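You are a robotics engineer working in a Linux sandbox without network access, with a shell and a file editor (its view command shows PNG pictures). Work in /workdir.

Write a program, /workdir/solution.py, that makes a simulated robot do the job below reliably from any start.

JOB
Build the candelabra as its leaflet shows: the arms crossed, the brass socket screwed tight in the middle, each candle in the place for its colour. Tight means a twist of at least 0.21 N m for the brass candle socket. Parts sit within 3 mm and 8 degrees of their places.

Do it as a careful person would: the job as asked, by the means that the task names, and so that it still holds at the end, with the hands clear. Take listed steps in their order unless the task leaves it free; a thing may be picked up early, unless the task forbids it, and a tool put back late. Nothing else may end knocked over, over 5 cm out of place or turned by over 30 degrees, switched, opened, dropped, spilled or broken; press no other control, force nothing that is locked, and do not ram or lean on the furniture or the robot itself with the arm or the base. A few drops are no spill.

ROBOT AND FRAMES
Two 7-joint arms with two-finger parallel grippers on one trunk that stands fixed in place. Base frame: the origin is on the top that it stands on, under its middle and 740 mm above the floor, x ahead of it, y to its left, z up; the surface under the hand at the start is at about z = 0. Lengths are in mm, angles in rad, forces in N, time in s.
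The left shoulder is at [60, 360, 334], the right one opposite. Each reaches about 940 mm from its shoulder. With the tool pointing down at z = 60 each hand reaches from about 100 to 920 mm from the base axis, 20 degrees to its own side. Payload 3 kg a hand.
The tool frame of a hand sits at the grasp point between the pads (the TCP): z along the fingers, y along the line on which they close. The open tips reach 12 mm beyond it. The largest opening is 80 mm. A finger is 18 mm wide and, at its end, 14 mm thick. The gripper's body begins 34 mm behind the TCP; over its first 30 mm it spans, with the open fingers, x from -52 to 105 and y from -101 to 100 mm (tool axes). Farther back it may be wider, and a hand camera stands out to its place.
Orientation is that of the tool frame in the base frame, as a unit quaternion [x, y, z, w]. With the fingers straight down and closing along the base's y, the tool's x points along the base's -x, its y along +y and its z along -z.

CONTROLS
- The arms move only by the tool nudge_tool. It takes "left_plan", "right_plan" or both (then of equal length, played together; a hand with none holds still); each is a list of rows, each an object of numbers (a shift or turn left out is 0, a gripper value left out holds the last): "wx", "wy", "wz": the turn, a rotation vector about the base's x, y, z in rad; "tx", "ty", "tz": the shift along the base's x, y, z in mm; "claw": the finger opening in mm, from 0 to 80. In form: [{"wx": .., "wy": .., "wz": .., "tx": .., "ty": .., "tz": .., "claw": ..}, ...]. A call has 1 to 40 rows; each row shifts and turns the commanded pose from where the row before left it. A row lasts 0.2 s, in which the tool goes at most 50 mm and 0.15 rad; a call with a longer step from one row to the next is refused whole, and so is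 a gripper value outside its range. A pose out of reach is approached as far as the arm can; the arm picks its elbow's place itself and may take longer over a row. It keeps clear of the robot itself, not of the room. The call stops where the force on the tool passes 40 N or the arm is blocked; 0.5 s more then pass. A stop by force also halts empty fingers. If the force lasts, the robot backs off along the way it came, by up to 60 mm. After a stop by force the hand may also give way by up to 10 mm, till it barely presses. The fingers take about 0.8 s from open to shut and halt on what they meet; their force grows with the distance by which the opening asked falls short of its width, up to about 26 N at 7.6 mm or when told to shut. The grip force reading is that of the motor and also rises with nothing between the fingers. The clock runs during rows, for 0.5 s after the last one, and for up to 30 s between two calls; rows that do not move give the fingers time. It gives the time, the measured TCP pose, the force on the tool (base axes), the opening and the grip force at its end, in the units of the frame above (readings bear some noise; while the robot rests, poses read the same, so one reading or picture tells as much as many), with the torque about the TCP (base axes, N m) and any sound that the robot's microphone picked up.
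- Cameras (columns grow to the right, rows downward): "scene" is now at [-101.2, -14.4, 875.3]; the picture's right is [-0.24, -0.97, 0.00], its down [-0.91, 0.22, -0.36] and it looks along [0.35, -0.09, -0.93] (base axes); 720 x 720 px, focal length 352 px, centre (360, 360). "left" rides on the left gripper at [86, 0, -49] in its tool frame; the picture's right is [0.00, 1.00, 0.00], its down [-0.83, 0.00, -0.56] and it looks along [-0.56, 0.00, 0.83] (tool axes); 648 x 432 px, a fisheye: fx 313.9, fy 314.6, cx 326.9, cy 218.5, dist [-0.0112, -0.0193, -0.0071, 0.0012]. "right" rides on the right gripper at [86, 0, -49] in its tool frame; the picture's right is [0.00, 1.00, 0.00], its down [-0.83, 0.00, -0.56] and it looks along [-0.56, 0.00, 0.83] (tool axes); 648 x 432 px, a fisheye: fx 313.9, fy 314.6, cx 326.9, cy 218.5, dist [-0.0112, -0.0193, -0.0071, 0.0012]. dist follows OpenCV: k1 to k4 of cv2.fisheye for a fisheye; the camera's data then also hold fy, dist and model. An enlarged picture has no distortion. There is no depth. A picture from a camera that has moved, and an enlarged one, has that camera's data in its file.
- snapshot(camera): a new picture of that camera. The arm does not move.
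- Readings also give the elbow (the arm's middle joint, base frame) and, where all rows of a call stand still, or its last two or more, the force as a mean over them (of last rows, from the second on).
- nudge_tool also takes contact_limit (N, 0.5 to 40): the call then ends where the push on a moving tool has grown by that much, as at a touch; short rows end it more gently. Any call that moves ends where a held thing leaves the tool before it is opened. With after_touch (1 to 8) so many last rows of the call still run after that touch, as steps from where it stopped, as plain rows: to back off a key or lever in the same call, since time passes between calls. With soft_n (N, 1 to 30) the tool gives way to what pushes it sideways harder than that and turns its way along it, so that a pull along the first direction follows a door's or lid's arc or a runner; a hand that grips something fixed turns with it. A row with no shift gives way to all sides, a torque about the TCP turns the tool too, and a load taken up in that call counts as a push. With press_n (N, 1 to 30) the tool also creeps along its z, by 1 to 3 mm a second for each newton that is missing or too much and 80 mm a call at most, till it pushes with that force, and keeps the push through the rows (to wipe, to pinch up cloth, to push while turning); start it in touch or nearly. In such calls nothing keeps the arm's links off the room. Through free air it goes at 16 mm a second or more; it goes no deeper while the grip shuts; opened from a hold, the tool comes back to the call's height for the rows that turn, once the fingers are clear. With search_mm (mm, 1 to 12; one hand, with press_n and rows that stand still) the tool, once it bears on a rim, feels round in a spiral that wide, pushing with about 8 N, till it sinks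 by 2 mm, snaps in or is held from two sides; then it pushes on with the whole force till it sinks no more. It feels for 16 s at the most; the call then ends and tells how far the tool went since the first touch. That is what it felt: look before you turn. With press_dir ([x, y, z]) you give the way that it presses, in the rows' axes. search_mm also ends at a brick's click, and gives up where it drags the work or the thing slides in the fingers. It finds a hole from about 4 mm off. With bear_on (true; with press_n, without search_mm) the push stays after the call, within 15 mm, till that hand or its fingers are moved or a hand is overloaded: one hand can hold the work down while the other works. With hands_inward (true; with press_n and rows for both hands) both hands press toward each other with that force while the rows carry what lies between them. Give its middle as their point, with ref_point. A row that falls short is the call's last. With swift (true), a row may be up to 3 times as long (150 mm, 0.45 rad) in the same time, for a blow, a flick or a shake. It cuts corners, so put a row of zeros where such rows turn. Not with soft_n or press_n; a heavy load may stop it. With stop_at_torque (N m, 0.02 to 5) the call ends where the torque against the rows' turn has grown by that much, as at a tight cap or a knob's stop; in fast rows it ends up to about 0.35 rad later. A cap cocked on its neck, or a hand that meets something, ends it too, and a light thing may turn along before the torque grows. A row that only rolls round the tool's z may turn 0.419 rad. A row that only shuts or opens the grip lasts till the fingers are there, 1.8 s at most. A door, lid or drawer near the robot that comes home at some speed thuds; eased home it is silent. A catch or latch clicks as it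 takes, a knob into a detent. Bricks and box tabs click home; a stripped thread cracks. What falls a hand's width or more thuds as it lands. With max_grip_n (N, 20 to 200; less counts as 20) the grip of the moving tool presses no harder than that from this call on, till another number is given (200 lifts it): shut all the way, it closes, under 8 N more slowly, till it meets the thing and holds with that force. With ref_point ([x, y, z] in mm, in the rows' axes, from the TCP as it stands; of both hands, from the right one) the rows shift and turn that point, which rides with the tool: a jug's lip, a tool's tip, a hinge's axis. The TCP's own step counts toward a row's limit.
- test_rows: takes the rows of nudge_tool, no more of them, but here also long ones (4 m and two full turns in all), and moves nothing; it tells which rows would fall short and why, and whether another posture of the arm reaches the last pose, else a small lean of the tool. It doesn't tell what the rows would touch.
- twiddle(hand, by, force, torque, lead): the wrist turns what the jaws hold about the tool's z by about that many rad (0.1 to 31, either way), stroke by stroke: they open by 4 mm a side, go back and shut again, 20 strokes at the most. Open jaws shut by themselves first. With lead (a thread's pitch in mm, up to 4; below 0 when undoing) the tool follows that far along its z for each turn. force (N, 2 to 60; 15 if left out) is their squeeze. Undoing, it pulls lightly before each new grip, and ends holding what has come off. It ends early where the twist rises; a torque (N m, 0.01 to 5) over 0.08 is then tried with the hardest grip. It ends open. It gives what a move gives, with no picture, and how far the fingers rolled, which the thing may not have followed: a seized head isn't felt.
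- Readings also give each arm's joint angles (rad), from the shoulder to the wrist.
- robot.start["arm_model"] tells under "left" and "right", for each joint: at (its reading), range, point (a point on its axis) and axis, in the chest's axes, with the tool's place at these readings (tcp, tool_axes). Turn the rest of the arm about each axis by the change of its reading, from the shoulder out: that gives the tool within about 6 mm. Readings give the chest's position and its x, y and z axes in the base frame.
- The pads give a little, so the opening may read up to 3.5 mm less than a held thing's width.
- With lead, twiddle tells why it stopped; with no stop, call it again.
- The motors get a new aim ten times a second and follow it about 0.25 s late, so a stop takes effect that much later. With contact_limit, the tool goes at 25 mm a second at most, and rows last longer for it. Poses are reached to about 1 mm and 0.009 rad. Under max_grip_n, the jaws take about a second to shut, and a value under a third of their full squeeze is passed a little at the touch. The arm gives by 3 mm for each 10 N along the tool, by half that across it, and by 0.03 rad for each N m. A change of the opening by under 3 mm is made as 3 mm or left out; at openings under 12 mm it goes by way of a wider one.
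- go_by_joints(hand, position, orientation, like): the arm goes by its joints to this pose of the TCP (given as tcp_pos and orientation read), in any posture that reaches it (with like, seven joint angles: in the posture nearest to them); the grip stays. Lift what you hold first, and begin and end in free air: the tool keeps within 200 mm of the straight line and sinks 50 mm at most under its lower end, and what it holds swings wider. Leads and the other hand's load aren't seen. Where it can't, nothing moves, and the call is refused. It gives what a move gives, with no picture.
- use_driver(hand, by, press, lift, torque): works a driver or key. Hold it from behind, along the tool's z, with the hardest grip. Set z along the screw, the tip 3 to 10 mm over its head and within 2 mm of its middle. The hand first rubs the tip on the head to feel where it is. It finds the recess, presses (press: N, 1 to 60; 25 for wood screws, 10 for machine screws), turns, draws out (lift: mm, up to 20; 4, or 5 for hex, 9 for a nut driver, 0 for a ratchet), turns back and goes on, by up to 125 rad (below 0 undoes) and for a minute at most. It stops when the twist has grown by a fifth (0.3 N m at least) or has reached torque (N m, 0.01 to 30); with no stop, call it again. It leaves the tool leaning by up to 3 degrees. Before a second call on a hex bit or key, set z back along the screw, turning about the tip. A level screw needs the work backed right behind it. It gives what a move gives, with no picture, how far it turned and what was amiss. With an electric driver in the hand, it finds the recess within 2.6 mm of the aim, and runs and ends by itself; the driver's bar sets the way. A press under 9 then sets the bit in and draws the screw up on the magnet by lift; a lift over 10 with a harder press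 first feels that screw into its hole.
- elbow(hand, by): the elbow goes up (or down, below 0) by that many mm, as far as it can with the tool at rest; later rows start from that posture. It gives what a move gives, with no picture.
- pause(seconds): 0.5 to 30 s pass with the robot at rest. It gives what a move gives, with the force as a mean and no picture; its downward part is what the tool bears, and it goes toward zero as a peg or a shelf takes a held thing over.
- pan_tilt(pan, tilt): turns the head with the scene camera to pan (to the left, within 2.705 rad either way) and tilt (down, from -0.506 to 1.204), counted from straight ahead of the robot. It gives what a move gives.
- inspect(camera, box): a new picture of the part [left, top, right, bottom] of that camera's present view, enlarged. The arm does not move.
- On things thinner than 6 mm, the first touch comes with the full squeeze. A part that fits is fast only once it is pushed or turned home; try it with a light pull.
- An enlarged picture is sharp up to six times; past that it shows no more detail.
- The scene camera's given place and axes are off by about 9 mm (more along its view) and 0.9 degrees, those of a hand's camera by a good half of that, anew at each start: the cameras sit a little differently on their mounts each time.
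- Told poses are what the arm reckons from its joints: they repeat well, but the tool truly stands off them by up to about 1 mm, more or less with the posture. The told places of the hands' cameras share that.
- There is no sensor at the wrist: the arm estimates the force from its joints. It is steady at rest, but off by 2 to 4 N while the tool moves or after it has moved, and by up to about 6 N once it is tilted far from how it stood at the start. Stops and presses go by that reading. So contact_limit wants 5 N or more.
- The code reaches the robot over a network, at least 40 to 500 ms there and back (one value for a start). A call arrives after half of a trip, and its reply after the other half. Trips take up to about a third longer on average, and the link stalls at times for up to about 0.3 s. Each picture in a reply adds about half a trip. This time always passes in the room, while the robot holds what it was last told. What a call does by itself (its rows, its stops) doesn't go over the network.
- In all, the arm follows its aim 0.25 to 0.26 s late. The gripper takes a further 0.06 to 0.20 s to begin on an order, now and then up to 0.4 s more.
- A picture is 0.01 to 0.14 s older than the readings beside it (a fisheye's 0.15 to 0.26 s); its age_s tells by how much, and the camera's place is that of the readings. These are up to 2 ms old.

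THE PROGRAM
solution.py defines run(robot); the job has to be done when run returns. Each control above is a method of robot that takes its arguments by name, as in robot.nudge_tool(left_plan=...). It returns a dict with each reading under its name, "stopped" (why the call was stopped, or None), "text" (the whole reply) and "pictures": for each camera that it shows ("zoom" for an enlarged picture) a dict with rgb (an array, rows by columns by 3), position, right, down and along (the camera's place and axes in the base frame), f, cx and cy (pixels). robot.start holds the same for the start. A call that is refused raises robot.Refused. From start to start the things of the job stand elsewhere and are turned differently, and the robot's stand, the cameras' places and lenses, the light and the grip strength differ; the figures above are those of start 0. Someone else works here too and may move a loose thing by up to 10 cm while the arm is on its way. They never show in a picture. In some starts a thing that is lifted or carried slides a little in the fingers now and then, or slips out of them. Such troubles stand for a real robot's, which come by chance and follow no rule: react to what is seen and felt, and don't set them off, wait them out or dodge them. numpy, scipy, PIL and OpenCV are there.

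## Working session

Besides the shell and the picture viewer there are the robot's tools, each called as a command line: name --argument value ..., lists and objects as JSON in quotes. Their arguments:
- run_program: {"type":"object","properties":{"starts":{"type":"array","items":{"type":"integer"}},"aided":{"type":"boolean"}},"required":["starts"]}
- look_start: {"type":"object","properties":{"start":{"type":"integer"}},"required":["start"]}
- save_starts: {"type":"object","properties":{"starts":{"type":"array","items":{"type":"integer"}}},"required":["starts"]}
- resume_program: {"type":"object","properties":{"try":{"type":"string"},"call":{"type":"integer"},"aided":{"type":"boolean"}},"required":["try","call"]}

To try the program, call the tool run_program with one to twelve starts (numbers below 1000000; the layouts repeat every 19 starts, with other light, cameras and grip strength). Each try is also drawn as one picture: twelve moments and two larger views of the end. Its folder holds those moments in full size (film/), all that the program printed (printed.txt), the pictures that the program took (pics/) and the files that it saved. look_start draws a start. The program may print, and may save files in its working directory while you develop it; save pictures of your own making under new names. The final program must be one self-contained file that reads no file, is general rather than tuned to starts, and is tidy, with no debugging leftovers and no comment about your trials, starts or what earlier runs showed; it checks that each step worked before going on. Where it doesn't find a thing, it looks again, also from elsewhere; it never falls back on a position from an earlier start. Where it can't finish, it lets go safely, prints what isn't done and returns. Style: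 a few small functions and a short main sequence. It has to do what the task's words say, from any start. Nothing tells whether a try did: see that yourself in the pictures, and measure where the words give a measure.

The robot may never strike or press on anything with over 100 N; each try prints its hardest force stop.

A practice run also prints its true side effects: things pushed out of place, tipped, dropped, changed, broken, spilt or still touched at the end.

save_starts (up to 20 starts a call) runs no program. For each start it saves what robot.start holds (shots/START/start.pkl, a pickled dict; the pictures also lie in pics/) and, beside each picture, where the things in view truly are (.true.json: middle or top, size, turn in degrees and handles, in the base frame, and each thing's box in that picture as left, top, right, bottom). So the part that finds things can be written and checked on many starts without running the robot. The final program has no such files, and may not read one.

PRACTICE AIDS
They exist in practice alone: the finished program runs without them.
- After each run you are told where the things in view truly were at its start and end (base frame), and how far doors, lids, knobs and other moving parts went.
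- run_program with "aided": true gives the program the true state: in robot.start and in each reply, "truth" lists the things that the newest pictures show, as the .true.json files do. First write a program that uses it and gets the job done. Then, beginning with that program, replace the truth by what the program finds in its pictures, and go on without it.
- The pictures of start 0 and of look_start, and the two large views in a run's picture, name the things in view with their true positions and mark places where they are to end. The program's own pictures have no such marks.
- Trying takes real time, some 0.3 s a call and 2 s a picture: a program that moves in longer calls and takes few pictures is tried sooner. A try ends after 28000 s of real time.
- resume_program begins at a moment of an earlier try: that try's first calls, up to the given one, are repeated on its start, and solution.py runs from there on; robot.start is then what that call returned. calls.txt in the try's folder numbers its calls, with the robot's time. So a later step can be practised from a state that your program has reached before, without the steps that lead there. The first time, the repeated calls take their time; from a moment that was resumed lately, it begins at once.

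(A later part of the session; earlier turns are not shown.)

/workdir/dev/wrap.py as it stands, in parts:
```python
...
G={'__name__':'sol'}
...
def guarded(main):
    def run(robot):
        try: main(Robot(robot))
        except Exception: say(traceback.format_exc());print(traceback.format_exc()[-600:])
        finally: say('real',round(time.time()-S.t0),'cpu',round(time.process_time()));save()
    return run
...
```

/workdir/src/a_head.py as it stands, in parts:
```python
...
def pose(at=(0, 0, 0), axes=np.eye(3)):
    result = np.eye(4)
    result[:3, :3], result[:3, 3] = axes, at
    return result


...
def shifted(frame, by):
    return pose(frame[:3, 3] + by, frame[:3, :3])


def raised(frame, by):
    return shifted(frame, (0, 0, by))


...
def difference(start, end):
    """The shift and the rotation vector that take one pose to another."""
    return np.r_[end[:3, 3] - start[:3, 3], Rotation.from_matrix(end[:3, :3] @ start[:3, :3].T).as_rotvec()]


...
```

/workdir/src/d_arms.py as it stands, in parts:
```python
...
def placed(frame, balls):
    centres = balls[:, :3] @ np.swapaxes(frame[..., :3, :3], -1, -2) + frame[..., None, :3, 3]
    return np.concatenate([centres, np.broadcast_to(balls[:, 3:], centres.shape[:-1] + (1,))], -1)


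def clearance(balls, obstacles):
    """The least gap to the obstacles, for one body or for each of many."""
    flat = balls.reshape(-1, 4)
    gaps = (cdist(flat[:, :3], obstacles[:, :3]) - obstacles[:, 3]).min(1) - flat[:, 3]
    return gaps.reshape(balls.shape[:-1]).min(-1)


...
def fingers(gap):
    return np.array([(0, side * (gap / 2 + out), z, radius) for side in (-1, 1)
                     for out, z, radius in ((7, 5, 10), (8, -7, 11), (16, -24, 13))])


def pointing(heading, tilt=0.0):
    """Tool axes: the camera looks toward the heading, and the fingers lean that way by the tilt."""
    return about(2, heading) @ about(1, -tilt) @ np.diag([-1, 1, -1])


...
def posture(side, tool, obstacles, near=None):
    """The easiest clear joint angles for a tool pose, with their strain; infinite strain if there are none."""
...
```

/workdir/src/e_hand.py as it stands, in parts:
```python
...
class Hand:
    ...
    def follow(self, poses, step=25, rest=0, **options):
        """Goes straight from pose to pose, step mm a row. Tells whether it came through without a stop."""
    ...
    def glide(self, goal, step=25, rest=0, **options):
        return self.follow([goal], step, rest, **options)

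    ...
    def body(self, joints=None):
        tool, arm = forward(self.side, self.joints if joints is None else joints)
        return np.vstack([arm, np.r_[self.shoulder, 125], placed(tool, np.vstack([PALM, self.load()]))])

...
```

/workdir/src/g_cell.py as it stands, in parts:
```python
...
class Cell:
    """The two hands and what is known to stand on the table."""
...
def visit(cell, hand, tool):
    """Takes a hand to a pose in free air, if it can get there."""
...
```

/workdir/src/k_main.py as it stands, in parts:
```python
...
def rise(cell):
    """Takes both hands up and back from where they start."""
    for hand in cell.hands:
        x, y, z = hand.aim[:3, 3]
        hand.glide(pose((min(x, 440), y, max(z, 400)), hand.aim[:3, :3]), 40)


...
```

```bash
cd /workdir; cat > dev/v <<'EOF'
#!/bin/bash
# v run from to : compact log
awk -v a=${2:-0} -v b=${3:-99999} '$1+0>=a && $1+0<=b' /workdir/runs/$1/log.txt | sed 's/ T \[[^]]*\]//; s/  */ /g; s/\[ /[/g; s/ \]/]/g' | cut -c1-${4:-210}
EOF
chmod +x dev/v; for s in 2 5 6 9; do echo == $s; grep -B3 -m2 "did not get" runs/015_start$s/log.txt | sed 's/ T \[[^]]*\]//; s/  */ /g' | cut -c1-420; done
```

```text
== 2
 133 177.0| go_by l position=[361.51, 14.07, 233.67] -> [361.2, 14.3, 233.9] F [0.4, -0.8, -0.9] gap 62.1 0.1 q [ 0.51 -0.13 0.35 2.49 0.06 0.77 -0.05] 
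 134 177.0| go_by_joints left {'position': [77.17, -181.32, 66.65]} REFUSED it found no way there; nothing moved
 135 180.6| nudge l rows=14 by=[-284.34 -195.39 -167.03 0.11 0.54 1.08] -> [88.8, -177.3, 68.5] F [2.6, -0.1, -0.4] gap 62.1 0.0 left hand out of reach, approached as far as the arm can: row 14 (row 14: the arm would meet the robot's body; short by 13.0 mm and 0.052 rad)
 135 180.6| PRINT Setback: the left arm did not get through
--
 225 322.1| go_by l position=[530.91, 101.05, 128.85] -> [530.5, 101.2, 129.0] F [2.1, -2.3, 0.6] gap 62.4 0.1 q [-0.04 0.3 0.52 2.38 0.12 0.33 -0.98] 
 226 322.1| go_by_joints left {'position': [76.13, -181.53, 65.65]} REFUSED it found no way there; nothing moved
 227 327.1| nudge l rows=21 by=[-454.78 -282.58 -63.2 0. 0.01 -1.58] -> [95.9, -179.4, 68.0] F [0.4, -0.4, 0.9] gap 62.4 0.2 left hand out of reach, approached as far as the arm can: row 21 (row 21: the arm would meet the robot's body; short by 20.0 mm and 0.052 rad)
 227 327.1| PRINT Setback: the left arm did not get through
== 5
 196 360.6| nudge l rows=4 by=[ 0. 0. 45. 0. 0. 0.] -> [204.2, 240.7, 58.6] F [-0.2, 0.0, -2.4] gap 26.9 40.1 
 197 360.6| go_by_joints left {'position': [204.34, 240.31, 108.56]} REFUSED it found no way there; nothing moved
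 198 363.7| nudge l rows=7 by=[ 0.44 -0.25 49.87 0. 0. -0. ] -> [197.0, 241.6, 93.9] F [-1.2, 0.1, -0.7] gap 26.9 39.4 left hand out of reach, approached as far as the arm can: row 7 (row 7: the arm would meet the robot's body; short by 14.0 mm and 0.035 rad)
 198 363.7| PRINT Setback: the left arm did not get through
== 6
 176 270.4| nudge r rows=1 by=[0 0 0 0 0 0] claw=44.0 -> [266.9, -86.3, 190.0] F [1.4, 0.5, 0.1] gap 43.9 0.1 
 177 270.4| go_by_joints right {'position': [189.79, 230.67, 64.0]} REFUSED it found no way there; nothing moved
 178 275.7| nudge r rows=21 by=[ -77.87 316.6 -124.33 0.02 -0. 1.69] -> [194.0, 224.0, 72.3] F [-0.8, -0.4, 0.5] gap 43.9 0.0 right hand out of reach, approached as far as the arm can: row 21 (row 21: the arm would meet the other arm; short by 11.0 mm and 0.052 rad)
 178 275.7| PRINT Setback: the right arm did not get through
--
 204 318.5| go_by r position=[403.29, 72.6, 357.48] -> [402.8, 72.1, 357.0] F [0.1, 0.3, -0.1] gap 43.9 0.1 q [0.75 0. 0.15 2. 0. 1.15 0. ] 
 205 318.5| go_by_joints right {'position': [189.32, 230.75, 64.0]} REFUSED it found no way there; nothing moved
 206 323.7| nudge r rows=21 by=[-213.97 158.15 -293.48 0.01 0. 2.32] -> [198.5, 229.1, 75.2] F [1.7, -1.3, -1.4] gap 43.9 0.0 right hand out of reach, approached as far as the arm can: row 21 (row 21: the arm would meet the other arm; short by 15.0 mm and 0.087 rad)
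 206 323.7| PRINT Setback: the right arm did not get through
== 9
 115 152.5| go_by r position=[438.26, -704.71, 249.7] -> [438.6, -704.8, 250.4] F [2.0, 0.0, -4.1] gap 61.9 0.0 q [-0.61 -0.04 0.09 2.56 1.27 -0.13 -1.45] 
 116 152.5| go_by_joints right {'position': [164.82, -446.83, 66.65]} REFUSED it found no way there; nothing moved
 117 156.1| nudge r rows=14 by=[-273.44 257.87 -183.06 0.3 1.15 0.45] -> [181.6, -461.5, 66.1] F [2.9, -0.5, -3.1] gap 61.9 0.1 right hand out of reach, approached as far as the arm can: row 14 (row 14: the arm would meet the robot's body; short by 23.0 mm and 0.07 rad)
 117 156.1| PRINT Setback: the right arm did not get through
--
 139 196.4| go_by l position=[173.64, 174.87, 116.03] -> [173.9, 175.8, 116.0] F [1.2, -0.7, -0.3] gap 46.0 0.1 q [ 2.5 -0.19 -1.24 2.85 2.52 -0.38 -0.39] 
 140 196.4| go_by_joints left {'position': [225.65, 232.12, 67.63]} REFUSED it found no way there; nothing moved
 141 198.2| nudge l rows=7 by=[ 52.01 57.25 -48.4 0.35 -0.4 -0.53] -> [206.5, 200.0, 86.2] F [0.5, -1.5, -0.8] gap 46.0 0.0 left hand out of reach, approached as far as the arm can: row 5 (row 5: the arm would meet the robot's body; short by 7.0 mm and 0.052 rad)
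 141 198.2| PRINT Setback: the left arm did not get through
```

```bash
cd /workdir; grep -nE "STEP|PRINT|twidd|torque|real" runs/015_start16/log.txt | sed 's/  */ /g' | cut -c1-420
```

```text
180: 160 265.2| PRINT Setback: the short arm is not where it was
221: 206 357.8| STEP 0 long bead
245: 231 400.3| STEP 1 long arm
267: 254 437.4| STEP 2 round bead
289: 277 472.8| STEP 3 short arm
325: 315 543.3| STEP 4 brass collar
350: 341 585.4| STEP 5 drip pan
380: 373 630.0| STEP 6 brass socket
419: 415 692.8| PRINT Setback: the brass socket would not go on
481: 495 818.2| PRINT Setback: the brass socket would not go on
560: 581 1020.6| twidd r by=31 force=15 torque=0.06 lead=1.25 -> [231.6, 9.4, 154.4] F [3.0, 0.2, 0.3] T [-0.15, 0.42, -0.1] gap 46.4 0.0 q [ 0.78 -0.09 0.36 2.71 0.07 0.49 -0.48] fingers rolled: 12.409 / strokes: 8
561: 582 1075.6| twidd r by=31 force=15 torque=0.06 lead=1.25 -> [231.8, 9.0, 152.4] F [1.2, -0.2, -1.2] T [-0.03, 0.38, -0.07] gap 45.4 0.1 q [ 0.75 -0.08 0.4 2.71 0.08 0.49 -1.19] STOPPED the twist at the wrist rose to the torque asked for fingers rolled: 8.779 / strokes: 7 / stopped: the twist at the wrist rose to the torque asked for
568: 588 1084.8| torque0 [-0.12 0.31 -0.11] [ 0.5 0.3 -0.4]
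569: 589 1089.2| nudge r press_n=12 stop_at_torque=0.3 rows=12 by=[ 0. 0. 0. 0. 0. -0.48] -> [231.6, 9.3, 152.6] F [-0.2, -3.9, 10.4] T [-0.17, 0.43, -0.14] gap 28.3 20.8 
571: 590 1091.1| torque [-0.15 0.46 -0.12] [-0.4 -4. 10.8] -1.35539924317048
572: 591 1095.9| nudge r press_n=12 stop_at_torque=0.3 rows=12 by=[ 0. 0. 0. 0. 0. -0.48] -> [231.8, 9.3, 152.5] F [0.3, -1.0, 11.1] T [-0.18, 0.45, -0.04] gap 28.3 20.7 
574: 592 1097.8| torque [-0.15 0.44 -0.05] [ 0.3 -0.9 11.2] -1.8317799241826789
575: 593 1101.0| nudge r press_n=12 stop_at_torque=0.3 rows=12 by=[ 0. 0. 0. 0. 0. -0.48] -> [231.7, 9.5, 152.1] F [1.1, -1.5, 13.3] T [-0.14, 0.69, -0.11] gap 28.3 21.6 
577: 594 1102.9| torque [-0.16 0.7 -0.14] [ 1. -1.4 13.4] -2.3144645078953747
580: 596 1106.6| torque open [-0.27 0.63 -0.12] [3.6 1.6 0.2]
587: 602 1114.4| STEP 7 drip pan
608: 624 1149.5| STEP 8 drip pan
634: 651 1202.8| STEP 9 drip pan
653: 671 1238.0| STEP 10 drip pan
693: 713 1305.7| PRINT Setback: no way to bring the drip pan to its place
749: 781 1414.0| PRINT Setback: no way to bring the drip pan to its place
820: 855 1532.8| PRINT Setback: no way to bring the drip pan to its place
876: 910 1619.1| STEP 11 silver socket
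898: 933 1655.1| STEP 12 silver socket
921: 957 1699.4| STEP 13 silver socket
951: 989 1748.0| PRINT Setback: the silver socket is not in its place
997:1068 1883.6| PRINT Setback: could not find: silver socket
1059:1156 2033.3| PRINT Setback: could not find: silver socket
1119:1241 2174.8| PRINT Setback: could not find: silver socket
1175:1324 2311.3| PRINT Setback: could not find: silver socket
1187:1324 2311.3| real 3143 cpu 115
```

```bash
cd /workdir; dev/v 015_start16 380 415 170 | grep -v go_by; echo ...; dev/v 015_start16 570 603 170 | grep -v go_by
```

```text
 380 643.5| nudge l rows=2 by=[0.33 0.61 -28.27 0. 0. 0.] -> [550.5, 400.6, 50.7] F [0.8, -0.1, -0.5] gap 46.0 0.2 
 381 645.3| nudge l contact_limit=10 rows=5 by=[0. 0. -22. 0. 0. 0.] -> [550.7, 400.4, 29.0] F [0.4, 0.1, 0.4] gap 46.0 0.0 
 382 646.8| nudge l rows=1 by=[0 0 0 0 0 0] claw=0.0 -> [550.6, 400.5, 28.8] F [0.5, 0.2, 0.4] gap 28.5 21.3 
 383 648.5| nudge l rows=4 by=[0. 0. 45. 0. 0. 0.] -> [550.4, 400.4, 74.0] F [0.5, -0.8, -1.1] gap 28.5 21.1 
 386 653.1| fit measure_peg FOOT pic 386 [231.98 9.04 -0.45] yaw 2.151 lean 0.001 moved [0.19 -0.69 -0.45] seen 0.53
 387 655.6| nudge l rows=5 by=[0.25 -0.98 -46.93 0. 0. 0.] -> [232.0, 8.4, 190.9] F [-0.7, -0.8, -0.6] gap 28.5 21.4 
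 388 655.6| fit measure_hold BRASS_SOCKET pic 388 [232.39 8.92 161.96] yaw -2.557 lean 0.003 moved [-0.02 -0.06 -0.14] seen 0.72
 389 655.6| refine measure_peg FOOT [232.03 9.05 -0.44] yaw 2.172 lean 0.002 moved [0.05 0.01 0.01] seen 0.54
 390 658.6| nudge l rows=4 by=[0.32 0.25 -25.8 -0. 0. 0.] -> [232.3, 9.6, 165.3] F [0.4, -0.2, -0.9] gap 28.5 21.3 
 391 659.8| nudge l rows=2 by=[0.06 -0.6 0. 0. 0. 0.] -> [232.1, 8.2, 165.2] F [0.2, 0.3, 0.1] gap 28.5 20.7 
 392 661.1| nudge l rows=2 by=[0.26 0.8 0. 0. 0. 0.] -> [232.2, 8.3, 165.2] F [0.1, 0.4, 0.1] gap 28.5 20.6 
 393 662.4| nudge l rows=2 by=[0.16 0.7 0. 0. 0. 0.] -> [233.2, 9.8, 165.5] F [0.9, -0.3, -0.8] gap 28.5 21.1 
 394 663.8| nudge l contact_limit=7 rows=6 by=[0. 0. -13.1 0. 0. 0.] -> [233.3, 9.8, 163.3] F [-0.6, -1.3, 0.8] gap 28.5 20.4 STOPPED stopped in row 3 (left hand): the fo
 395 665.8| nudge l rows=6 by=[-1.51 -0.07 74.7 -0. 0. -0.] -> [231.5, 9.5, 238.0] F [0.2, -0.1, -1.3] gap 28.5 21.5 
 397 667.5| fit measure_peg FOOT pic 397 [231.98 8.77 -0.72] yaw 2.151 lean 0.001 moved [0.19 -0.96 -0.72] seen 0.51
 398 670.1| nudge l rows=5 by=[0.31 -1.18 -46.79 0. 0. 0.] -> [231.6, 8.5, 190.6] F [1.3, 0.2, -0.9] gap 28.5 21.0 
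 399 670.1| fit measure_hold BRASS_SOCKET pic 399 [231.67 8.6 161.74] yaw -2.566 lean 0.006 moved [-0.01 -0.01 -0.] seen 0.71
 400 670.1| refine measure_peg FOOT [231.92 8.81 -0.45] yaw 2.166 lean 0.001 moved [-0.05 0.04 0.28] seen 0.54
 401 673.0| nudge l rows=4 by=[0.02 0.22 -25.94 0. 0. -0.] -> [231.9, 9.2, 164.4] F [-0.4, -1.6, -0.1] gap 28.5 21.5 
 402 674.3| nudge l rows=2 by=[0.21 -0.43 0. 0. 0. 0.] -> [231.9, 8.3, 165.4] F [-0.2, -1.5, -0.7] gap 28.5 20.8 
 403 675.5| nudge l rows=2 by=[0.21 0.47 0. 0. 0. 0.] -> [232.0, 8.3, 165.4] F [-0.2, -1.6, -0.6] gap 28.5 21.4 
 404 676.8| nudge l rows=2 by=[0.11 0.47 0. 0. 0. 0.] -> [231.9, 9.3, 165.2] F [1.3, -0.7, 0.1] gap 28.5 20.8 
 405 678.3| nudge l contact_limit=7 rows=6 by=[0. 0. -13.1 0. 0. 0.] -> [232.5, 9.1, 162.7] F [-0.3, -0.6, -1.4] gap 28.5 21.0 STOPPED stopped in row 3 (left hand): the f
 406 680.5| nudge l rows=7 by=[-0.71 0.63 75.3 -0. -0.01 0.] -> [231.7, 9.9, 238.0] F [1.8, 0.3, -1.6] gap 28.5 21.0 
 408 682.2| fit measure_peg FOOT pic 408 [232.15 8.81 -0.67] yaw 2.151 lean 0.001 moved [0.36 -0.92 -0.67] seen 0.51
 409 684.7| nudge l rows=5 by=[0.48 -1.15 -46.79 0. 0. 0.] -> [231.7, 9.1, 191.4] F [0.3, -0.9, -1.4] gap 28.5 20.9 
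 410 684.7| fit measure_hold BRASS_SOCKET pic 410 [232.17 9.24 162.54] yaw -2.566 lean 0.003 moved [-0.03 0.01 0.01] seen 0.71
 411 684.7| refine measure_peg FOOT [232.14 8.85 -0.55] yaw 2.148 lean 0.002 moved [-0.01 0.04 0.11] seen 0.50
 412 687.7| nudge l rows=4 by=[0.19 0.26 -26.06 -0. -0. -0.] -> [232.1, 9.0, 165.4] F [0.9, 0.2, 0.6] gap 28.5 21.3 
 413 688.9| nudge l rows=2 by=[0.36 -0.15 0. 0. 0. 0.] -> [232.2, 8.9, 165.5] F [0.9, 0.2, 0.5] gap 28.5 21.4 
 414 690.5| nudge l contact_limit=7 rows=6 by=[0. 0. -13.1 0. 0. 0.] -> [232.4, 8.7, 162.7] F [-0.9, 0.7, 0.4] gap 28.5 20.9 STOPPED stopped in row 4 (left hand): the for
 415 692.8| nudge l rows=7 by=[-0.61 1.03 75.3 -0. 0. 0.] -> [232.2, 10.1, 238.1] F [-0.6, 1.0, -1.1] gap 28.5 21.1 
 415 692.8| PRINT Setback: the brass socket would not go on
...
 570 938.9| nudge r rows=7 by=[0.93 0.13 75. -0.01 -0. -0.01] -> [232.0, 9.3, 238.1] F [2.4, 1.4, -1.0] gap 29.5 21.2 
 572 940.6| fit measure_peg FOOT pic 572 [231.24 8.68 -0.02] yaw 2.151 lean 0.000 moved [-0.59 -0.45 -0.02] seen 0.56
 573 943.1| nudge r rows=5 by=[-0.93 -0.88 -46.68 0. 0. 0.] -> [229.8, 7.9, 191.6] F [2.6, -2.0, -0.8] gap 29.5 20.7 
 574 943.1| fit measure_hold BRASS_SOCKET pic 574 [229.6 7.99 162.1] yaw -0.988 lean 0.007 moved [-0. 0.01 0.] seen 0.71
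 575 943.1| refine measure_peg FOOT [231.22 8.71 0.06] yaw 2.149 lean 0.002 moved [-0.02 0.03 0.08] seen 0.53
 576 946.1| nudge r rows=4 by=[-0.27 0.06 -25.44 -0. -0. 0.] -> [229.9, 8.5, 166.1] F [1.1, 0.9, -0.5] gap 29.5 20.5 
 577 947.3| nudge r rows=2 by=[0.73 -0.19 0. 0. 0. 0.] -> [231.0, 8.0, 166.0] F [1.3, 1.5, 0.3] gap 29.5 20.9 
 578 948.6| nudge r rows=2 by=[-0.37 0.31 0. 0. 0. 0.] -> [231.0, 8.0, 166.0] F [1.4, 1.5, 0.2] gap 29.5 20.8 
 579 949.8| nudge r rows=2 by=[-0.37 0.31 0. 0. 0. 0.] -> [229.9, 8.4, 165.7] F [2.2, 0.9, -0.8] gap 29.5 20.9 
 580 951.9| nudge r contact_limit=7 rows=6 by=[0. 0. -13.1 0. 0. 0.] -> [231.4, 8.5, 157.0] F [5.1, -1.1, -0.4] gap 29.5 21.6 STOPPED stopped in row 6 (right hand): the f
 581 1020.6| twidd r by=31 force=15 torque=0.06 lead=1.25 -> [231.6, 9.4, 154.4] F [3.0, 0.2, 0.3] gap 46.4 0.0 q [0.78 -0.09 0.36 2.71 0.07 0.49 -0.48] fingers rolled: 1
 582 1075.6| twidd r by=31 force=15 torque=0.06 lead=1.25 -> [231.8, 9.0, 152.4] F [1.2, -0.2, -1.2] gap 45.4 0.1 q [0.75 -0.08 0.4 2.71 0.08 0.49 -1.19] STOPPED the twis
 583 1077.8| nudge r rows=7 by=[0. 0. 45. 0. 0. 0.] -> [231.5, 8.3, 197.2] F [2.0, 0.8, -2.2] gap 45.4 0.0 
 584 1077.8| fit arms LONG_ARM pic 584 [231.41 8.36 64.07] yaw 2.153 lean 0.000 moved [-0.42 -0.77 0.17] seen 0.30
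 585 1077.8| fit arms SHORT_ARM pic 585 [231.64 8.11 98.64] yaw -2.521 lean 0.000 moved [-0.19 -1.02 -0.26] seen 0.39
 586 1081.5| nudge r rows=5 by=[0. 0. -45. 0. 0. 0.] -> [231.7, 9.2, 152.8] F [1.1, 0.3, -0.8] gap 45.4 0.0 
 587 1082.9| nudge r rows=1 by=[0 0 0 0 0 0] claw=0.0 -> [231.5, 9.1, 152.9] F [0.4, 0.6, -0.6] gap 28.5 21.1 
 588 1084.8| pause r seconds=1 -> [231.5, 9.1, 152.9] F [0.5, 0.3, -0.4] gap 28.5 20.7 
 588 1084.8| torque0 [-0.12 0.31 -0.11] [0.5 0.3 -0.4]
 589 1089.2| nudge r press_n=12 stop_at_torque=0.3 rows=12 by=[0. 0. 0. 0. 0. -0.48] -> [231.6, 9.3, 152.6] F [-0.2, -3.9, 10.4] gap 28.3 20.8 
 590 1091.1| pause r seconds=1 -> [231.6, 9.3, 152.6] F [-0.4, -4.0, 10.8] gap 28.3 20.6 
 590 1091.1| torque [-0.15 0.46 -0.12] [-0.4 -4. 10.8] -1.35539924317048
 591 1095.9| nudge r press_n=12 stop_at_torque=0.3 rows=12 by=[0. 0. 0. 0. 0. -0.48] -> [231.8, 9.3, 152.5] F [0.3, -1.0, 11.1] gap 28.3 20.7 
 592 1097.8| pause r seconds=1 -> [231.8, 9.4, 152.4] F [0.3, -0.9, 11.2] gap 28.3 20.7 
 592 1097.8| torque [-0.15 0.44 -0.05] [0.3 -0.9 11.2] -1.8317799241826789
 593 1101.0| nudge r press_n=12 stop_at_torque=0.3 rows=12 by=[0. 0. 0. 0. 0. -0.48] -> [231.7, 9.5, 152.1] F [1.1, -1.5, 13.3] gap 28.3 21.6 
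 594 1102.9| pause r seconds=1 -> [231.8, 9.5, 152.1] F [1.0, -1.4, 13.4] gap 28.3 21.2 
 594 1102.9| torque [-0.16 0.7 -0.14] [1. -1.4 13.4] -2.3144645078953747
 595 1104.8| nudge r rows=1 by=[0 0 0 0 0 0] claw=42.0 -> [231.7, 9.5, 152.1] F [3.6, 1.6, 0.2] gap 42.4 0.1 
 596 1106.6| pause r seconds=1 -> [231.7, 9.4, 152.1] F [3.6, 1.6, 0.2] gap 42.4 0.1 
 596 1106.6| torque open [-0.27 0.63 -0.12] [3.6 1.6 0.2]
 597 1108.9| nudge r rows=7 by=[0. 0. 45. 0. 0. 0.] -> [230.9, 9.2, 191.9] F [2.3, -1.1, -1.3] gap 42.4 0.0 
 598 1108.9| fit arms LONG_ARM pic 598 [231.48 8.76 63.88] yaw 2.154 lean 0.000 moved [-0.35 -0.37 -0.02] seen 0.44
 599 1108.9| fit arms SHORT_ARM pic 599 [231.53 8.47 99.04] yaw -2.527 lean 0.000 moved [-0.31 -0.66 0.14] seen 0.28
 600 1112.5| nudge r rows=5 by=[0. 0. -45. 0. 0. 0.] -> [230.9, 8.9, 146.9] F [2.3, 1.4, 0.3] gap 42.4 0.0 
 601 1114.4| nudge r rows=5 by=[0. 0. 41.1 0. 0. 0.] -> [230.9, 8.9, 187.6] F [2.3, 0.1, -2.3] gap 42.4 0.1 
 602 1114.4| fit check_seat BRASS_SOCKET pic 602 [231.16 8.9 123.26] yaw 2.151 lean 0.003 moved [-0.68 -0.23 0.36] seen 0.70
 602 1114.4| STEP 7 drip pan
 603 1116.7| nudge r rows=1 by=[0 0 0 0 0 0] claw=62.0 -> [230.9, 8.9, 187.5] F [2.4, 0.0, -2.3] gap 62.4 0.1 
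```

```bash
cd /workdir; dev/v 015_start16 602 713 150 | grep -E "fit|refine|PRINT|STEP|contact|STOP"; echo; dev/v 015_start16 910 990 150 | grep -E "fit|refine|PRINT|STEP|contact|STOP"
```

```text
 602 1114.4| fit check_seat BRASS_SOCKET pic 602 [231.16 8.9 123.26] yaw 2.151 lean 0.003 moved [-0.68 -0.23 0.36] seen 0.70
 602 1114.4| STEP 7 drip pan
 607 1122.4| fit locate PAN pic 607 [409.82 -160.97 0.28] yaw 0.000 lean 0.000 moved [1.07 -1.45 0.28] seen 0.76
 609 1126.1| nudge r contact_limit=10 rows=5 by=[0. 0. -22. 0. 0. 0.] -> [409.7, -161.3, 14.5] F [2.7, -0.3, -0.4] gap 62.4 0.0 
 615 1137.1| fit measure_peg peg pic 615 [176.79 92.88 64.13] yaw 2.154 lean 0.000 moved [0.05 0.3 0.23] seen 0.54
 617 1139.6| fit measure_hold PAN pic 617 [177.72 91.77 116.59] yaw -3.084 lean 0.002 moved [0.12 -0.6 -0.13] seen 0.66
 618 1139.6| refine measure_peg peg [176.85 92.92 64.13] yaw 2.154 lean 0.000 moved [0.06 0.04 -0.] seen 0.48
 621 1146.2| nudge r contact_limit=7 rows=8 by=[0. 0. -18. 0. 0. 0.] -> [177.0, 93.6, 88.7] F [2.3, 1.3, 0.1] gap 44.7 20.9 
 624 1149.5| fit check_seat PAN pic 624 [177.1 92.72 72.03] yaw 2.154 lean 0.004 moved [0.36 0.14 -0.87] seen 0.70
 624 1149.5| STEP 8 drip pan
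 634 1177.3| fit locate PAN pic 634 [309.04 -166.75 0.11] yaw 0.000 lean 0.000 moved [2.57 0.16 0.11] seen 0.78
 636 1181.0| nudge l contact_limit=10 rows=5 by=[0. 0. -22. 0. 0. 0.] -> [308.8, -166.6, 14.6] F [1.8, 0.5, 0.3] gap 61.8 0.0 
 641 1188.9| fit measure_peg peg pic 641 [286.73 -73.89 64.24] yaw 2.154 lean 0.000 moved [-0.21 0.43 0.34] seen 0.50
 643 1191.4| fit measure_hold PAN pic 643 [286.8 -73.36 116.99] yaw -0.465 lean 0.002 moved [-0.43 0.55 -0.3] seen 0.74
 644 1191.4| refine measure_peg peg [286.75 -74.05 64.56] yaw 2.154 lean 0.001 moved [0.02 -0.16 0.32] seen 0.44
 648 1199.2| nudge l contact_limit=7 rows=8 by=[0. 0. -18. 0. 0. 0.] -> [287.4, -73.8, 89.0] F [2.0, 0.6, -1.3] gap 45.1 21.0 
 651 1202.8| fit check_seat PAN pic 651 [287.38 -74.12 73.08] yaw 2.154 lean 0.002 moved [0.45 0.2 0.18] seen 0.67
 651 1202.8| STEP 9 drip pan
 655 1211.6| fit locate PAN pic 655 [168.98 -205.23 0.22] yaw 0.000 lean 0.000 moved [1.94 1.89 0.22] seen 0.82
 657 1215.3| nudge l contact_limit=10 rows=5 by=[0. 0. -22. 0. 0. 0.] -> [168.7, -205.6, 14.1] F [1.2, -1.1, 1.5] gap 62.1 0.2 
 662 1225.5| fit measure_peg peg pic 662 [176.9 -29.38 98.93] yaw -2.527 lean 0.000 moved [0.63 0.68 0.03] seen 0.55
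 664 1228.0| fit measure_hold PAN pic 664 [177.4 -29.28 151.82] yaw -0.175 lean 0.000 moved [-0.3 -0.1 -0.32] seen 0.73
 665 1228.0| refine measure_peg peg [176.84 -29.35 99.07] yaw -2.527 lean 0.000 moved [-0.05 0.04 0.14] seen 0.49
 668 1234.7| nudge l contact_limit=7 rows=8 by=[0. 0. -18. 0. 0. 0.] -> [176.9, -29.5, 123.4] F [1.6, -0.8, -1.0] gap 44.9 21.0 
 671 1238.0| fit check_seat PAN pic 671 [177.12 -29.77 106.64] yaw -2.527 lean 0.015 moved [0.86 0.29 -1.26] seen 0.73
 671 1238.0| STEP 10 drip pan
 678 1252.0| fit locate PAN pic 678 [369.81 -399.67 0.48] yaw -0.000 lean 0.000 moved [-0.52 0.03 0.48] seen 0.86
 680 1255.9| nudge r contact_limit=10 rows=5 by=[0. 0. -22. 0. 0. 0.] -> [371.5, -400.4, 16.9] F [2.8, 0.5, -0.1] gap 61.6 0.0 
 685 1264.1| nudge r contact_limit=6 rows=6 by=[0. 0. -13. 0. 0. 0.] -> [372.3, -400.7, 17.1] F [1.7, -0.5, 1.1] gap 44.7 20.9 STOPPED stopped in row 
 691 1271.5| fit locate PAN pic 691 [370.26 -399.42 0.51] yaw 0.000 lean 0.000 moved [0.26 0.58 0.51] seen 0.84
 693 1275.3| nudge r contact_limit=10 rows=5 by=[0. 0. -22. 0. 0. 0.] -> [371.9, -400.3, 17.3] F [2.4, 0.7, -0.3] gap 61.6 0.1 
 698 1283.6| nudge r contact_limit=6 rows=6 by=[0. 0. -13. 0. 0. 0.] -> [372.3, -401.1, 17.2] F [2.0, 1.1, 0.6] gap 44.9 21.6 STOPPED stopped in row 6
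 704 1290.8| fit locate PAN pic 704 [370.79 -399.96 0.61] yaw 0.000 lean 0.000 moved [0.79 0.04 0.61] seen 0.87
 706 1294.5| nudge r contact_limit=10 rows=5 by=[0. 0. -22. 0. 0. 0.] -> [372.6, -400.9, 17.1] F [2.6, -0.4, 0.4] gap 61.8 0.1 
 711 1302.8| nudge r contact_limit=6 rows=6 by=[0. 0. -13. 0. 0. 0.] -> [371.8, -400.4, 17.0] F [3.5, 0.3, 0.1] gap 44.7 20.9 STOPPED stopped in row 6
 713 1305.7| PRINT Setback: no way to bring the drip pan to its place

 910 1619.1| fit check_seat PAN pic 910 [286.11 47.52 108.28] yaw -2.527 lean 0.002 moved [0.02 -0.59 0.38] seen 0.76
 910 1619.1| STEP 11 silver socket
 914 1626.0| fit locate SILVER_SOCKET pic 914 [463.65 -409.44 0.12] yaw -0.000 lean 0.000 moved [-0.54 -1. 0.12] seen 0.64
 916 1629.8| nudge r contact_limit=10 rows=5 by=[0. 0. -22. 0. 0. 0.] -> [463.7, -409.4, 29.3] F [2.7, 0.9, -0.3] gap 43.9 0.1 
 922 1640.5| fit measure_peg peg pic 922 [176.97 91.62 73.05] yaw 2.154 lean 0.000 moved [1.54 -0.75 0.15] seen 0.61
 924 1643.0| fit measure_hold SILVER_SOCKET pic 924 [176.57 90.18 117.02] yaw 2.940 lean 0.002 moved [-0.21 0.17 0.03] seen 0.68
 925 1643.0| refine measure_peg peg [176.95 91.61 73.04] yaw 2.154 lean 0.000 moved [-0.01 -0.01 -0.01] seen 0.44
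 930 1652.0| nudge r contact_limit=7 rows=7 by=[0. 0. -15. 0. 0. 0.] -> [176.9, 91.9, 106.2] F [1.9, 2.5, -0.9] gap 26.7 21.3 
 933 1655.1| fit check_seat SILVER_SOCKET pic 933 [176.28 91.41 74.81] yaw 2.154 lean 0.006 moved [0.86 -0.96 -1.09] seen 0.69
 933 1655.1| STEP 12 silver socket
 942 1676.7| fit locate SILVER_SOCKET pic 942 [542.21 -47.24 0.09] yaw -0.000 lean 0.000 moved [2.47 0.07 0.09] seen 0.60
 944 1680.5| nudge l contact_limit=10 rows=5 by=[0. 0. -22. 0. 0. 0.] -> [542.5, -47.5, 29.3] F [-1.1, -0.6, 0.6] gap 43.8 0.1 
 949 1688.7| fit measure_peg peg pic 949 [288.1 -73.2 73.97] yaw 2.154 lean 0.000 moved [2.47 1.33 1.07] seen 0.56
 951 1691.3| fit measure_hold SILVER_SOCKET pic 951 [287.79 -73.67 117.47] yaw -1.773 lean 0.006 moved [-0.57 -0.13 -0.3] seen 0.71
 952 1691.3| refine measure_peg peg [288.08 -73.27 74.2] yaw 2.154 lean 0.001 moved [-0.01 -0.07 0.23] seen 0.48
 954 1696.3| nudge l contact_limit=7 rows=7 by=[0. 0. -15. 0. 0. 0.] -> [288.2, -73.6, 107.8] F [0.7, -0.7, -1.0] gap 27.3 21.3 
 957 1699.4| fit check_seat SILVER_SOCKET pic 957 [288.19 -73.58 75.93] yaw 2.154 lean 0.004 moved [2.56 0.95 0.03] seen 0.71
 957 1699.4| STEP 13 silver socket
 961 1707.6| fit locate SILVER_SOCKET pic 961 [397.51 -252.79 0.01] yaw -0.000 lean 0.000 moved [1.71 0.85 0.01] seen 0.73
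 963 1711.5| nudge l contact_limit=10 rows=5 by=[0. 0. -22. 0. 0. 0.] -> [397.3, -252.8, 29.2] F [-0.1, -0.8, 0.5] gap 43.4 0.1 
 968 1719.3| fit measure_peg peg pic 968 [178.11 -30.18 107.83] yaw -2.527 lean 0.000 moved [3.16 0.1 -0.07] seen 0.62
 970 1721.9| fit measure_hold SILVER_SOCKET pic 970 [178.27 -30.39 152.1] yaw -0.954 lean 0.005 moved [-0.18 0.05 -0.18] seen 0.72
 971 1721.9| refine measure_peg peg [178.11 -30.14 108.08] yaw -2.527 lean 0.000 moved [-0. 0.04 0.25] seen 0.52
 976 1730.5| nudge l contact_limit=7 rows=7 by=[0. 0. -15. 0. 0. 0.] -> [178.9, -30.1, 151.7] F [1.5, -1.2, 1.0] gap 26.8 20.9 STOPPED stopped in row 
 979 1734.4| fit measure_peg peg pic 979 [178.16 -30.46 107.91] yaw -2.527 lean 0.000 moved [3.21 -0.18 0.01] seen 0.62
 981 1737.0| fit measure_hold SILVER_SOCKET pic 981 [178.05 -30.46 151.63] yaw -0.955 lean 0.002 moved [-0.08 0.06 0.03] seen 0.70
 982 1737.0| refine measure_peg peg [178.19 -30.53 107.78] yaw -2.527 lean 0.001 moved [0.02 -0.07 -0.13] seen 0.48
 986 1744.8| nudge l contact_limit=7 rows=7 by=[0. 0. -15. 0. 0. 0.] -> [178.1, -31.0, 140.9] F [1.8, -1.6, -3.4] gap 26.8 21.3 
 989 1748.0| fit check_seat SILVER_SOCKET pic 989 [177.72 -31.08 109.67] yaw -2.527 lean 0.014 moved [2.77 -0.81 -1.23] seen 0.70
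 989 1748.0| PRINT Setback: the silver socket is not in its place
```

```bash
cd /workdir; dev/v 015_start16 545 572 200 | grep go_by | tail -2; cat > solution.py <<'EOF'
import sys,os,pickle,time; sys.path.insert(0,'/workdir/dev')
import wrap; from wrap import say,keep,draw,describe,checkpoint,restore
globals().update({k:v for k,v in wrap.G.items() if not k.startswith('__')})
K=int(os.getcwd().split('start')[-1]);rng=np.random.default_rng(K)
def oracle(cell,robot):
    hand=cell.hands[0];out=[];t0=time.time()
    visit(cell,hand,pose((380,-200,330),pointing(0.3)))
    while time.time()-t0<420:
        c=[(60,-360),(60,360),(0,0)][rng.integers(3)];a=rng.uniform(-2,2);r=rng.uniform(100,260)
        tool=pose((c[0]+r*np.cos(a),c[1]+r*np.sin(a),rng.choice([14,14,64,64,120,200])),pointing(rng.uniform(0,2*np.pi),rng.choice([0,0,0,0,.25,.5,-.25,-.5,-.7])))
        obstacles=np.vstack([TABLE,TRUNK,cell.hands[1].body(PARKED)])
        q,_=posture('right',tool,obstacles)
        if q is None or clearance(placed(tool,np.vstack([PALM,fingers(60)])),obstacles[1:])<3: continue
        way=difference(hand.aim,tool)
        try: r=robot.r.test_rows(right_plan=[dict(zip(('tx','ty','tz','wx','wy','wz'),map(float,way)))])
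        except robot.Refused as e: r={'text':'REFUSED '+str(e)}
        out.append((tool,q,r['text']))
    pickle.dump(out,open('oracle.pkl','wb'))
def servo(cell):
    out=[];t0=time.time()
    while time.time()-t0<420:
        hand=cell.hands[len(out)//12%2]
        T=pose((rng.uniform(230,330),rng.uniform(-230,230),190),pointing(rng.uniform(-2,2)))
        if not visit(cell,hand,raised(T,60)): continue
        for P in range(4):
            err=lambda:(hand.tool-T)[:2,3].copy()
            hand.glide(shifted(T,(*rng.uniform(-1.2,1.2,2),28)),rest=0);E=[]
            if P==0:
                hand.glide(raised(T,2.5),12,rest=1);E.append(err())
            if P==1:
                hand.glide(raised(T,2.5),12);E.append(err())
                hand.follow([shifted(T,(a*np.cos(n*1.6),a*np.sin(n*1.6),2.5)) for n,a in enumerate(np.linspace(2,0,12))]);E.append(err())
            if P==2:
                hand.glide(raised(T,8),12);E.append(err())
                hand.glide(raised(T,2.5),1.5,contact_limit=7);E.append(err())
            if P==3:
                hand.glide(raised(T,9),12);E.append(err())
                for n in range(3):
                    hand.glide(shifted(hand.aim,(*(-0.5*err()*(n>0)),-2.17)),1.5);E.append(err())
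            hand.glide(raised(hand.aim,-3),2.5,contact_limit=7);E.append(err())
            out.append((P,hand.side,T,np.array(E)))
    pickle.dump(out,open('servo.pkl','wb'))
def main(robot):
    cell=Cell(robot);rise(cell)
    if K%2: oracle(cell,robot)
    else: servo(cell)
run=wrap.guarded(main)
EOF
```

```text
 552 912.8| go_by r position=[549.82, 39.43, 79.0] -> [550.5, 39.8, 79.1] F [3.1, 0.8, 1.2] gap 46.2 0.0 q [0.63 0.61 0.05 1.89 -0.05 0.65 -1.65] 
 559 924.1| go_by r position=[231.83, 9.13, 238.0] -> [232.2, 9.3, 237.5] F [1.1, 2.1, -0.6] gap 29.5 21.2 q [1.11 -0.28 0.02 2.65 0.01 0.78 -0.24] 
```

run_program --starts '[0,1,2,3]'

```text
start 0: the program ran to its end; ended at 82 s after 60 calls; force stops 0; side effects: none; picture: runs/016_start0/film.png
truly, at the start (base frame, mm): candelabra foot middle [365.0, -228.0, 67.0], turned -72.0 degrees; long wooden bead middle [294.0, 277.0, 17.0], turned -40.0 degrees; long candle arm middle [254.0, 0.0, 13.0], turned -6.0 degrees; round wooden bead middle [251.0, -154.0, 13.0], turned 72.0 degrees; short candle arm middle [567.0, 180.0, 13.0], turned -128.0 degrees; brass collar middle [514.0, -45.0, 6.0], turned -167.0 degrees; drip pan middle [179.0, -148.0, 5.0], turned 23.0 degrees; drip pan middle [204.0, -335.0, 5.0], turned 81.0 degrees; silver candle socket middle [576.0, -143.0, 20.0], turned 11.0 degrees; drip pan middle [285.0, -600.0, 5.0], turned 72.0 degrees; silver candle socket middle [429.0, -392.0, 20.0], turned -42.0 degrees; silver candle socket middle [331.0, -403.0, 20.0], turned 121.0 degrees; drip pan middle [177.0, -228.0, 5.0], turned -89.0 degrees; red dinner candle middle [452.0, 149.0, 50.0], turned -97.0 degrees; cream dinner candle middle [464.0, 240.0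, 50.0], turned -97.0 degrees; cream dinner candle middle [446.0, 104.0, 50.0], turned -97.0 degrees
truly, at the end (base frame, mm): candelabra foot middle [365.0, -228.0, 67.0], turned -72.0 degrees; long wooden bead middle [294.0, 277.0, 17.0], turned -40.0 degrees; long candle arm middle [254.0, 0.0, 13.0], turned -6.0 degrees; round wooden bead middle [251.0, -154.0, 13.0], turned 72.0 degrees; short candle arm middle [567.0, 180.0, 13.0], turned -128.0 degrees; brass collar middle [514.0, -45.0, 6.0], turned -167.0 degrees; drip pan middle [179.0, -148.0, 5.0], turned 23.0 degrees; drip pan middle [204.0, -335.0, 5.0], turned 81.0 degrees; silver candle socket middle [576.0, -143.0, 20.0], turned 11.0 degrees; silver candle socket middle [429.0, -392.0, 20.0], turned -42.0 degrees; silver candle socket middle [331.0, -403.0, 20.0], turned 121.0 degrees; drip pan middle [177.0, -228.0, 5.0], turned -89.0 degrees; red dinner candle middle [452.0, 149.0, 50.0], turned -97.0 degrees; cream dinner candle middle [464.0, 240.0, 50.0], turned -97.0 degrees; cream dinner candle middle [446.0, 104.0, 50.0], turned -97.0 degrees; orange dinner candle middle [458.0, 195.0, 50.0], turned -97.0 degrees
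 "solution.py", line 46, in main
    else: servo(cell)
          ~~~~~^^^^^^
  File "solution.py", line 24, in servo
    if not visit(cell,hand,raised(T,60)): continue
           ~~~~~^^^^^^^^^^^^^^^^^^^^^^^^
  File "/workdir/src/g_cell.py", line 78, in visit
    travel(cell, hand, q, tool)
    ~~~~~~^^^^^^^^^^^^^^^^^^^^^
  File "/workdir/src/g_cell.py", line 66, in travel
    way = route(mover.side, mover.joints, end, obstacles, mover.load())
  File "/workdir/src/d_arms.py", line 125, in route
    raise Setback('no clear way for the %s arm' % side)
sol.Setback: no clear way for the right arm

start 1: the program ran to its end; ended at 79 s after 1176 calls; force stops 0; side effects: none; picture: runs/016_start1/film.png
truly, at the start (base frame, mm): candelabra foot middle [407.0, 101.0, 67.0], turned 93.0 degrees; long wooden bead middle [133.0, 183.0, 17.0], turned -16.0 degrees; long candle arm middle [179.0, 511.0, 13.0], turned 127.0 degrees; round wooden bead middle [354.0, 332.0, 13.0], turned -71.0 degrees; short candle arm middle [302.0, 474.0, 13.0], turned 95.0 degrees; brass collar middle [278.0, 296.0, 6.0], turned -131.0 degrees; drip pan middle [278.0, 65.0, 5.0], turned -89.0 degrees; drip pan middle [385.0, -33.0, 5.0], turned -79.0 degrees; silver candle socket middle [245.0, 241.0, 20.0], turned -89.0 degrees; drip pan middle [77.0, 74.0, 5.0], turned -98.0 degrees; silver candle socket middle [340.0, -98.0, 20.0], turned 57.0 degrees; drip pan middle [171.0, 60.0, 5.0], turned 158.0 degrees; silver candle socket middle [145.0, -118.0, 20.0], turned -47.0 degrees; drip pan middle [285.0, -172.0, 5.0], turned -156.0 degrees; silver candle socket middle [267.0, -255.0, 20.0], turned -140.0 degrees; red dinner candle middle [420.0, 511.0,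 50.0], turned -93.0 degrees
truly, at the end (base frame, mm): candelabra foot middle [407.0, 101.0, 67.0], turned 93.0 degrees; long wooden bead middle [133.0, 183.0, 17.0], turned -16.0 degrees; long candle arm middle [179.0, 511.0, 13.0], turned 127.0 degrees; round wooden bead middle [354.0, 332.0, 13.0], turned -71.0 degrees; short candle arm middle [302.0, 474.0, 13.0], turned 95.0 degrees; brass collar middle [278.0, 296.0, 6.0], turned -131.0 degrees; drip pan middle [278.0, 65.0, 5.0], turned -89.0 degrees; drip pan middle [385.0, -33.0, 5.0], turned -79.0 degrees; silver candle socket middle [245.0, 241.0, 20.0], turned -89.0 degrees; drip pan middle [77.0, 74.0, 5.0], turned -98.0 degrees; silver candle socket middle [340.0, -98.0, 20.0], turned 57.0 degrees; drip pan middle [171.0, 60.0, 5.0], turned 158.0 degrees; silver candle socket middle [145.0, -118.0, 20.0], turned -47.0 degrees; drip pan middle [285.0, -172.0, 5.0], turned -156.0 degrees; silver candle socket middle [267.0, -255.0, 20.0], turned -140.0 degrees; red dinner candle middle [420.0, 511.0, 50.0], turned -93.0 degrees

start 2: the program ran to its end; ended at 271 s after 193 calls; force stops 0; side effects: none; picture: runs/016_start2/film.png
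truly, at the start (base frame, mm): candelabra foot middle [361.0, 15.0, 67.0], turned -72.0 degrees; long wooden bead middle [320.0, 259.0, 17.0], turned 73.0 degrees; long candle arm middle [220.0, 166.0, 13.0], turned -70.0 degrees; round wooden bead middle [471.0, 466.0, 13.0], turned 156.0 degrees; short candle arm middle [574.0, 236.0, 13.0], turned -101.0 degrees; drip pan middle [337.0, 183.0, 5.0], turned 59.0 degrees; drip pan middle [372.0, -367.0, 5.0], turned 177.0 degrees; silver candle socket middle [544.0, 60.0, 20.0], turned -82.0 degrees; drip pan middle [76.0, -180.0, 5.0], turned 46.0 degrees; silver candle socket middle [297.0, -170.0, 20.0], turned -38.0 degrees; drip pan middle [160.0, 1.0, 5.0], turned -96.0 degrees; silver candle socket middle [279.0, -250.0, 20.0], turned 140.0 degrees; drip pan middle [155.0, -91.0, 5.0], turned -85.0 degrees; silver candle socket middle [291.0, -304.0, 20.0], turned 171.0 degrees; red dinner candle middle [440.0, 250.0, 50.0], turned -83.0 degrees; cream dinner candle middle [429.0, 342.0, 50.0], turned -83.0 degrees
truly, at the end (base frame, mm): candelabra foot middle [361.0, 15.0, 67.0], turned -72.0 degrees; long wooden bead middle [320.0, 259.0, 17.0], turned 73.0 degrees; long candle arm middle [220.0, 166.0, 13.0], turned -70.0 degrees; round wooden bead middle [471.0, 466.0, 13.0], turned 156.0 degrees; short candle arm middle [574.0, 236.0, 13.0], turned -101.0 degrees; drip pan middle [337.0, 183.0, 5.0], turned 59.0 degrees; drip pan middle [372.0, -367.0, 5.0], turned 177.0 degrees; silver candle socket middle [544.0, 60.0, 20.0], turned -82.0 degrees; drip pan middle [76.0, -180.0, 5.0], turned 46.0 degrees; silver candle socket middle [297.0, -170.0, 20.0], turned -38.0 degrees; drip pan middle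 [160.0, 1.0, 5.0], turned -96.0 degrees; silver candle socket middle [279.0, -250.0, 20.0], turned 140.0 degrees; drip pan middle [155.0, -91.0, 5.0], turned -85.0 degrees; silver candle socket middle [291.0, -304.0, 20.0], turned 171.0 degrees; red dinner candle middle [440.0, 250.0, 50.0], turned -83.0 degrees; cream dinner candle middle [429.0, 342.0, 50.0], turned -83.0 degrees
e "solution.py", line 46, in main
    else: servo(cell)
          ~~~~~^^^^^^
  File "solution.py", line 24, in servo
    if not visit(cell,hand,raised(T,60)): continue
           ~~~~~^^^^^^^^^^^^^^^^^^^^^^^^
  File "/workdir/src/g_cell.py", line 78, in visit
    travel(cell, hand, q, tool)
    ~~~~~~^^^^^^^^^^^^^^^^^^^^^
  File "/workdir/src/g_cell.py", line 66, in travel
    way = route(mover.side, mover.joints, end, obstacles, mover.load())
  File "/workdir/src/d_arms.py", line 125, in route
    raise Setback('no clear way for the %s arm' % side)
sol.Setback: no clear way for the left arm

start 3: the program ran to its end; ended at 86 s after 1157 calls; force stops 0; side effects: none; picture: runs/016_start3/film.png
truly, at the start (base frame, mm): candelabra foot middle [220.0, 60.0, 67.0], turned 41.0 degrees; long wooden bead middle [568.0, 483.0, 17.0], turned -45.0 degrees; long candle arm middle [167.0, 333.0, 13.0], turned -100.0 degrees; round wooden bead middle [623.0, 391.0, 13.0], turned 2.0 degrees; short candle arm middle [288.0, 239.0, 13.0], turned 57.0 degrees; brass collar middle [374.0, 447.0, 6.0], turned 157.0 degrees; drip pan middle [336.0, -378.0, 5.0], turned 172.0 degrees; drip pan middle [348.0, -37.0, 5.0], turned 154.0 degrees; silver candle socket middle [423.0, 8.0, 20.0], turned -30.0 degrees; drip pan middle [518.0, 63.0, 5.0], turned -38.0 degrees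; silver candle socket middle [363.0, -218.0, 20.0], turned 36.0 degrees; drip pan middle [147.0, -100.0, 5.0], turned 179.0 degrees; silver candle socket middle [213.0, -297.0, 20.0], turned 75.0 degrees; drip pan middle [109.0, -233.0, 5.0], turned -85.0 degrees; silver candle socket middle [460.0, -253.0, 20.0], turned -161.0 degrees; red dinner candle middle [459.0, 307.0, 50.0], turned -88.0 degrees
truly, at the end (base frame, mm): candelabra foot middle [220.0, 60.0, 67.0], turned 41.0 degrees; long wooden bead middle [568.0, 483.0, 17.0], turned -45.0 degrees; long candle arm middle [167.0, 333.0, 13.0], turned -100.0 degrees; round wooden bead middle [623.0, 391.0, 13.0], turned 2.0 degrees; short candle arm middle [288.0, 239.0, 13.0], turned 57.0 degrees; brass collar middle [374.0, 447.0, 6.0], turned 157.0 degrees; drip pan middle [336.0, -378.0, 5.0], turned 172.0 degrees; drip pan middle [348.0, -37.0, 5.0], turned 154.0 degrees; silver candle socket middle [423.0, 8.0, 20.0], turned -30.0 degrees; drip pan middle [518.0, 63.0, 5.0], turned -38.0 degrees; silver candle socket middle [363.0, -218.0, 20.0], turned 36.0 degrees; drip pan middle [147.0, -100.0, 5.0], turned 179.0 degrees; silver candle socket middle [213.0, -297.0, 20.0], turned 75.0 degrees; drip pan middle [109.0, -233.0, 5.0], turned -85.0 degrees; silver candle socket middle [460.0, -253.0, 20.0], turned -161.0 degrees; red dinner candle middle [459.0, 307.0, 50.0], turned -88.0 degrees
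```

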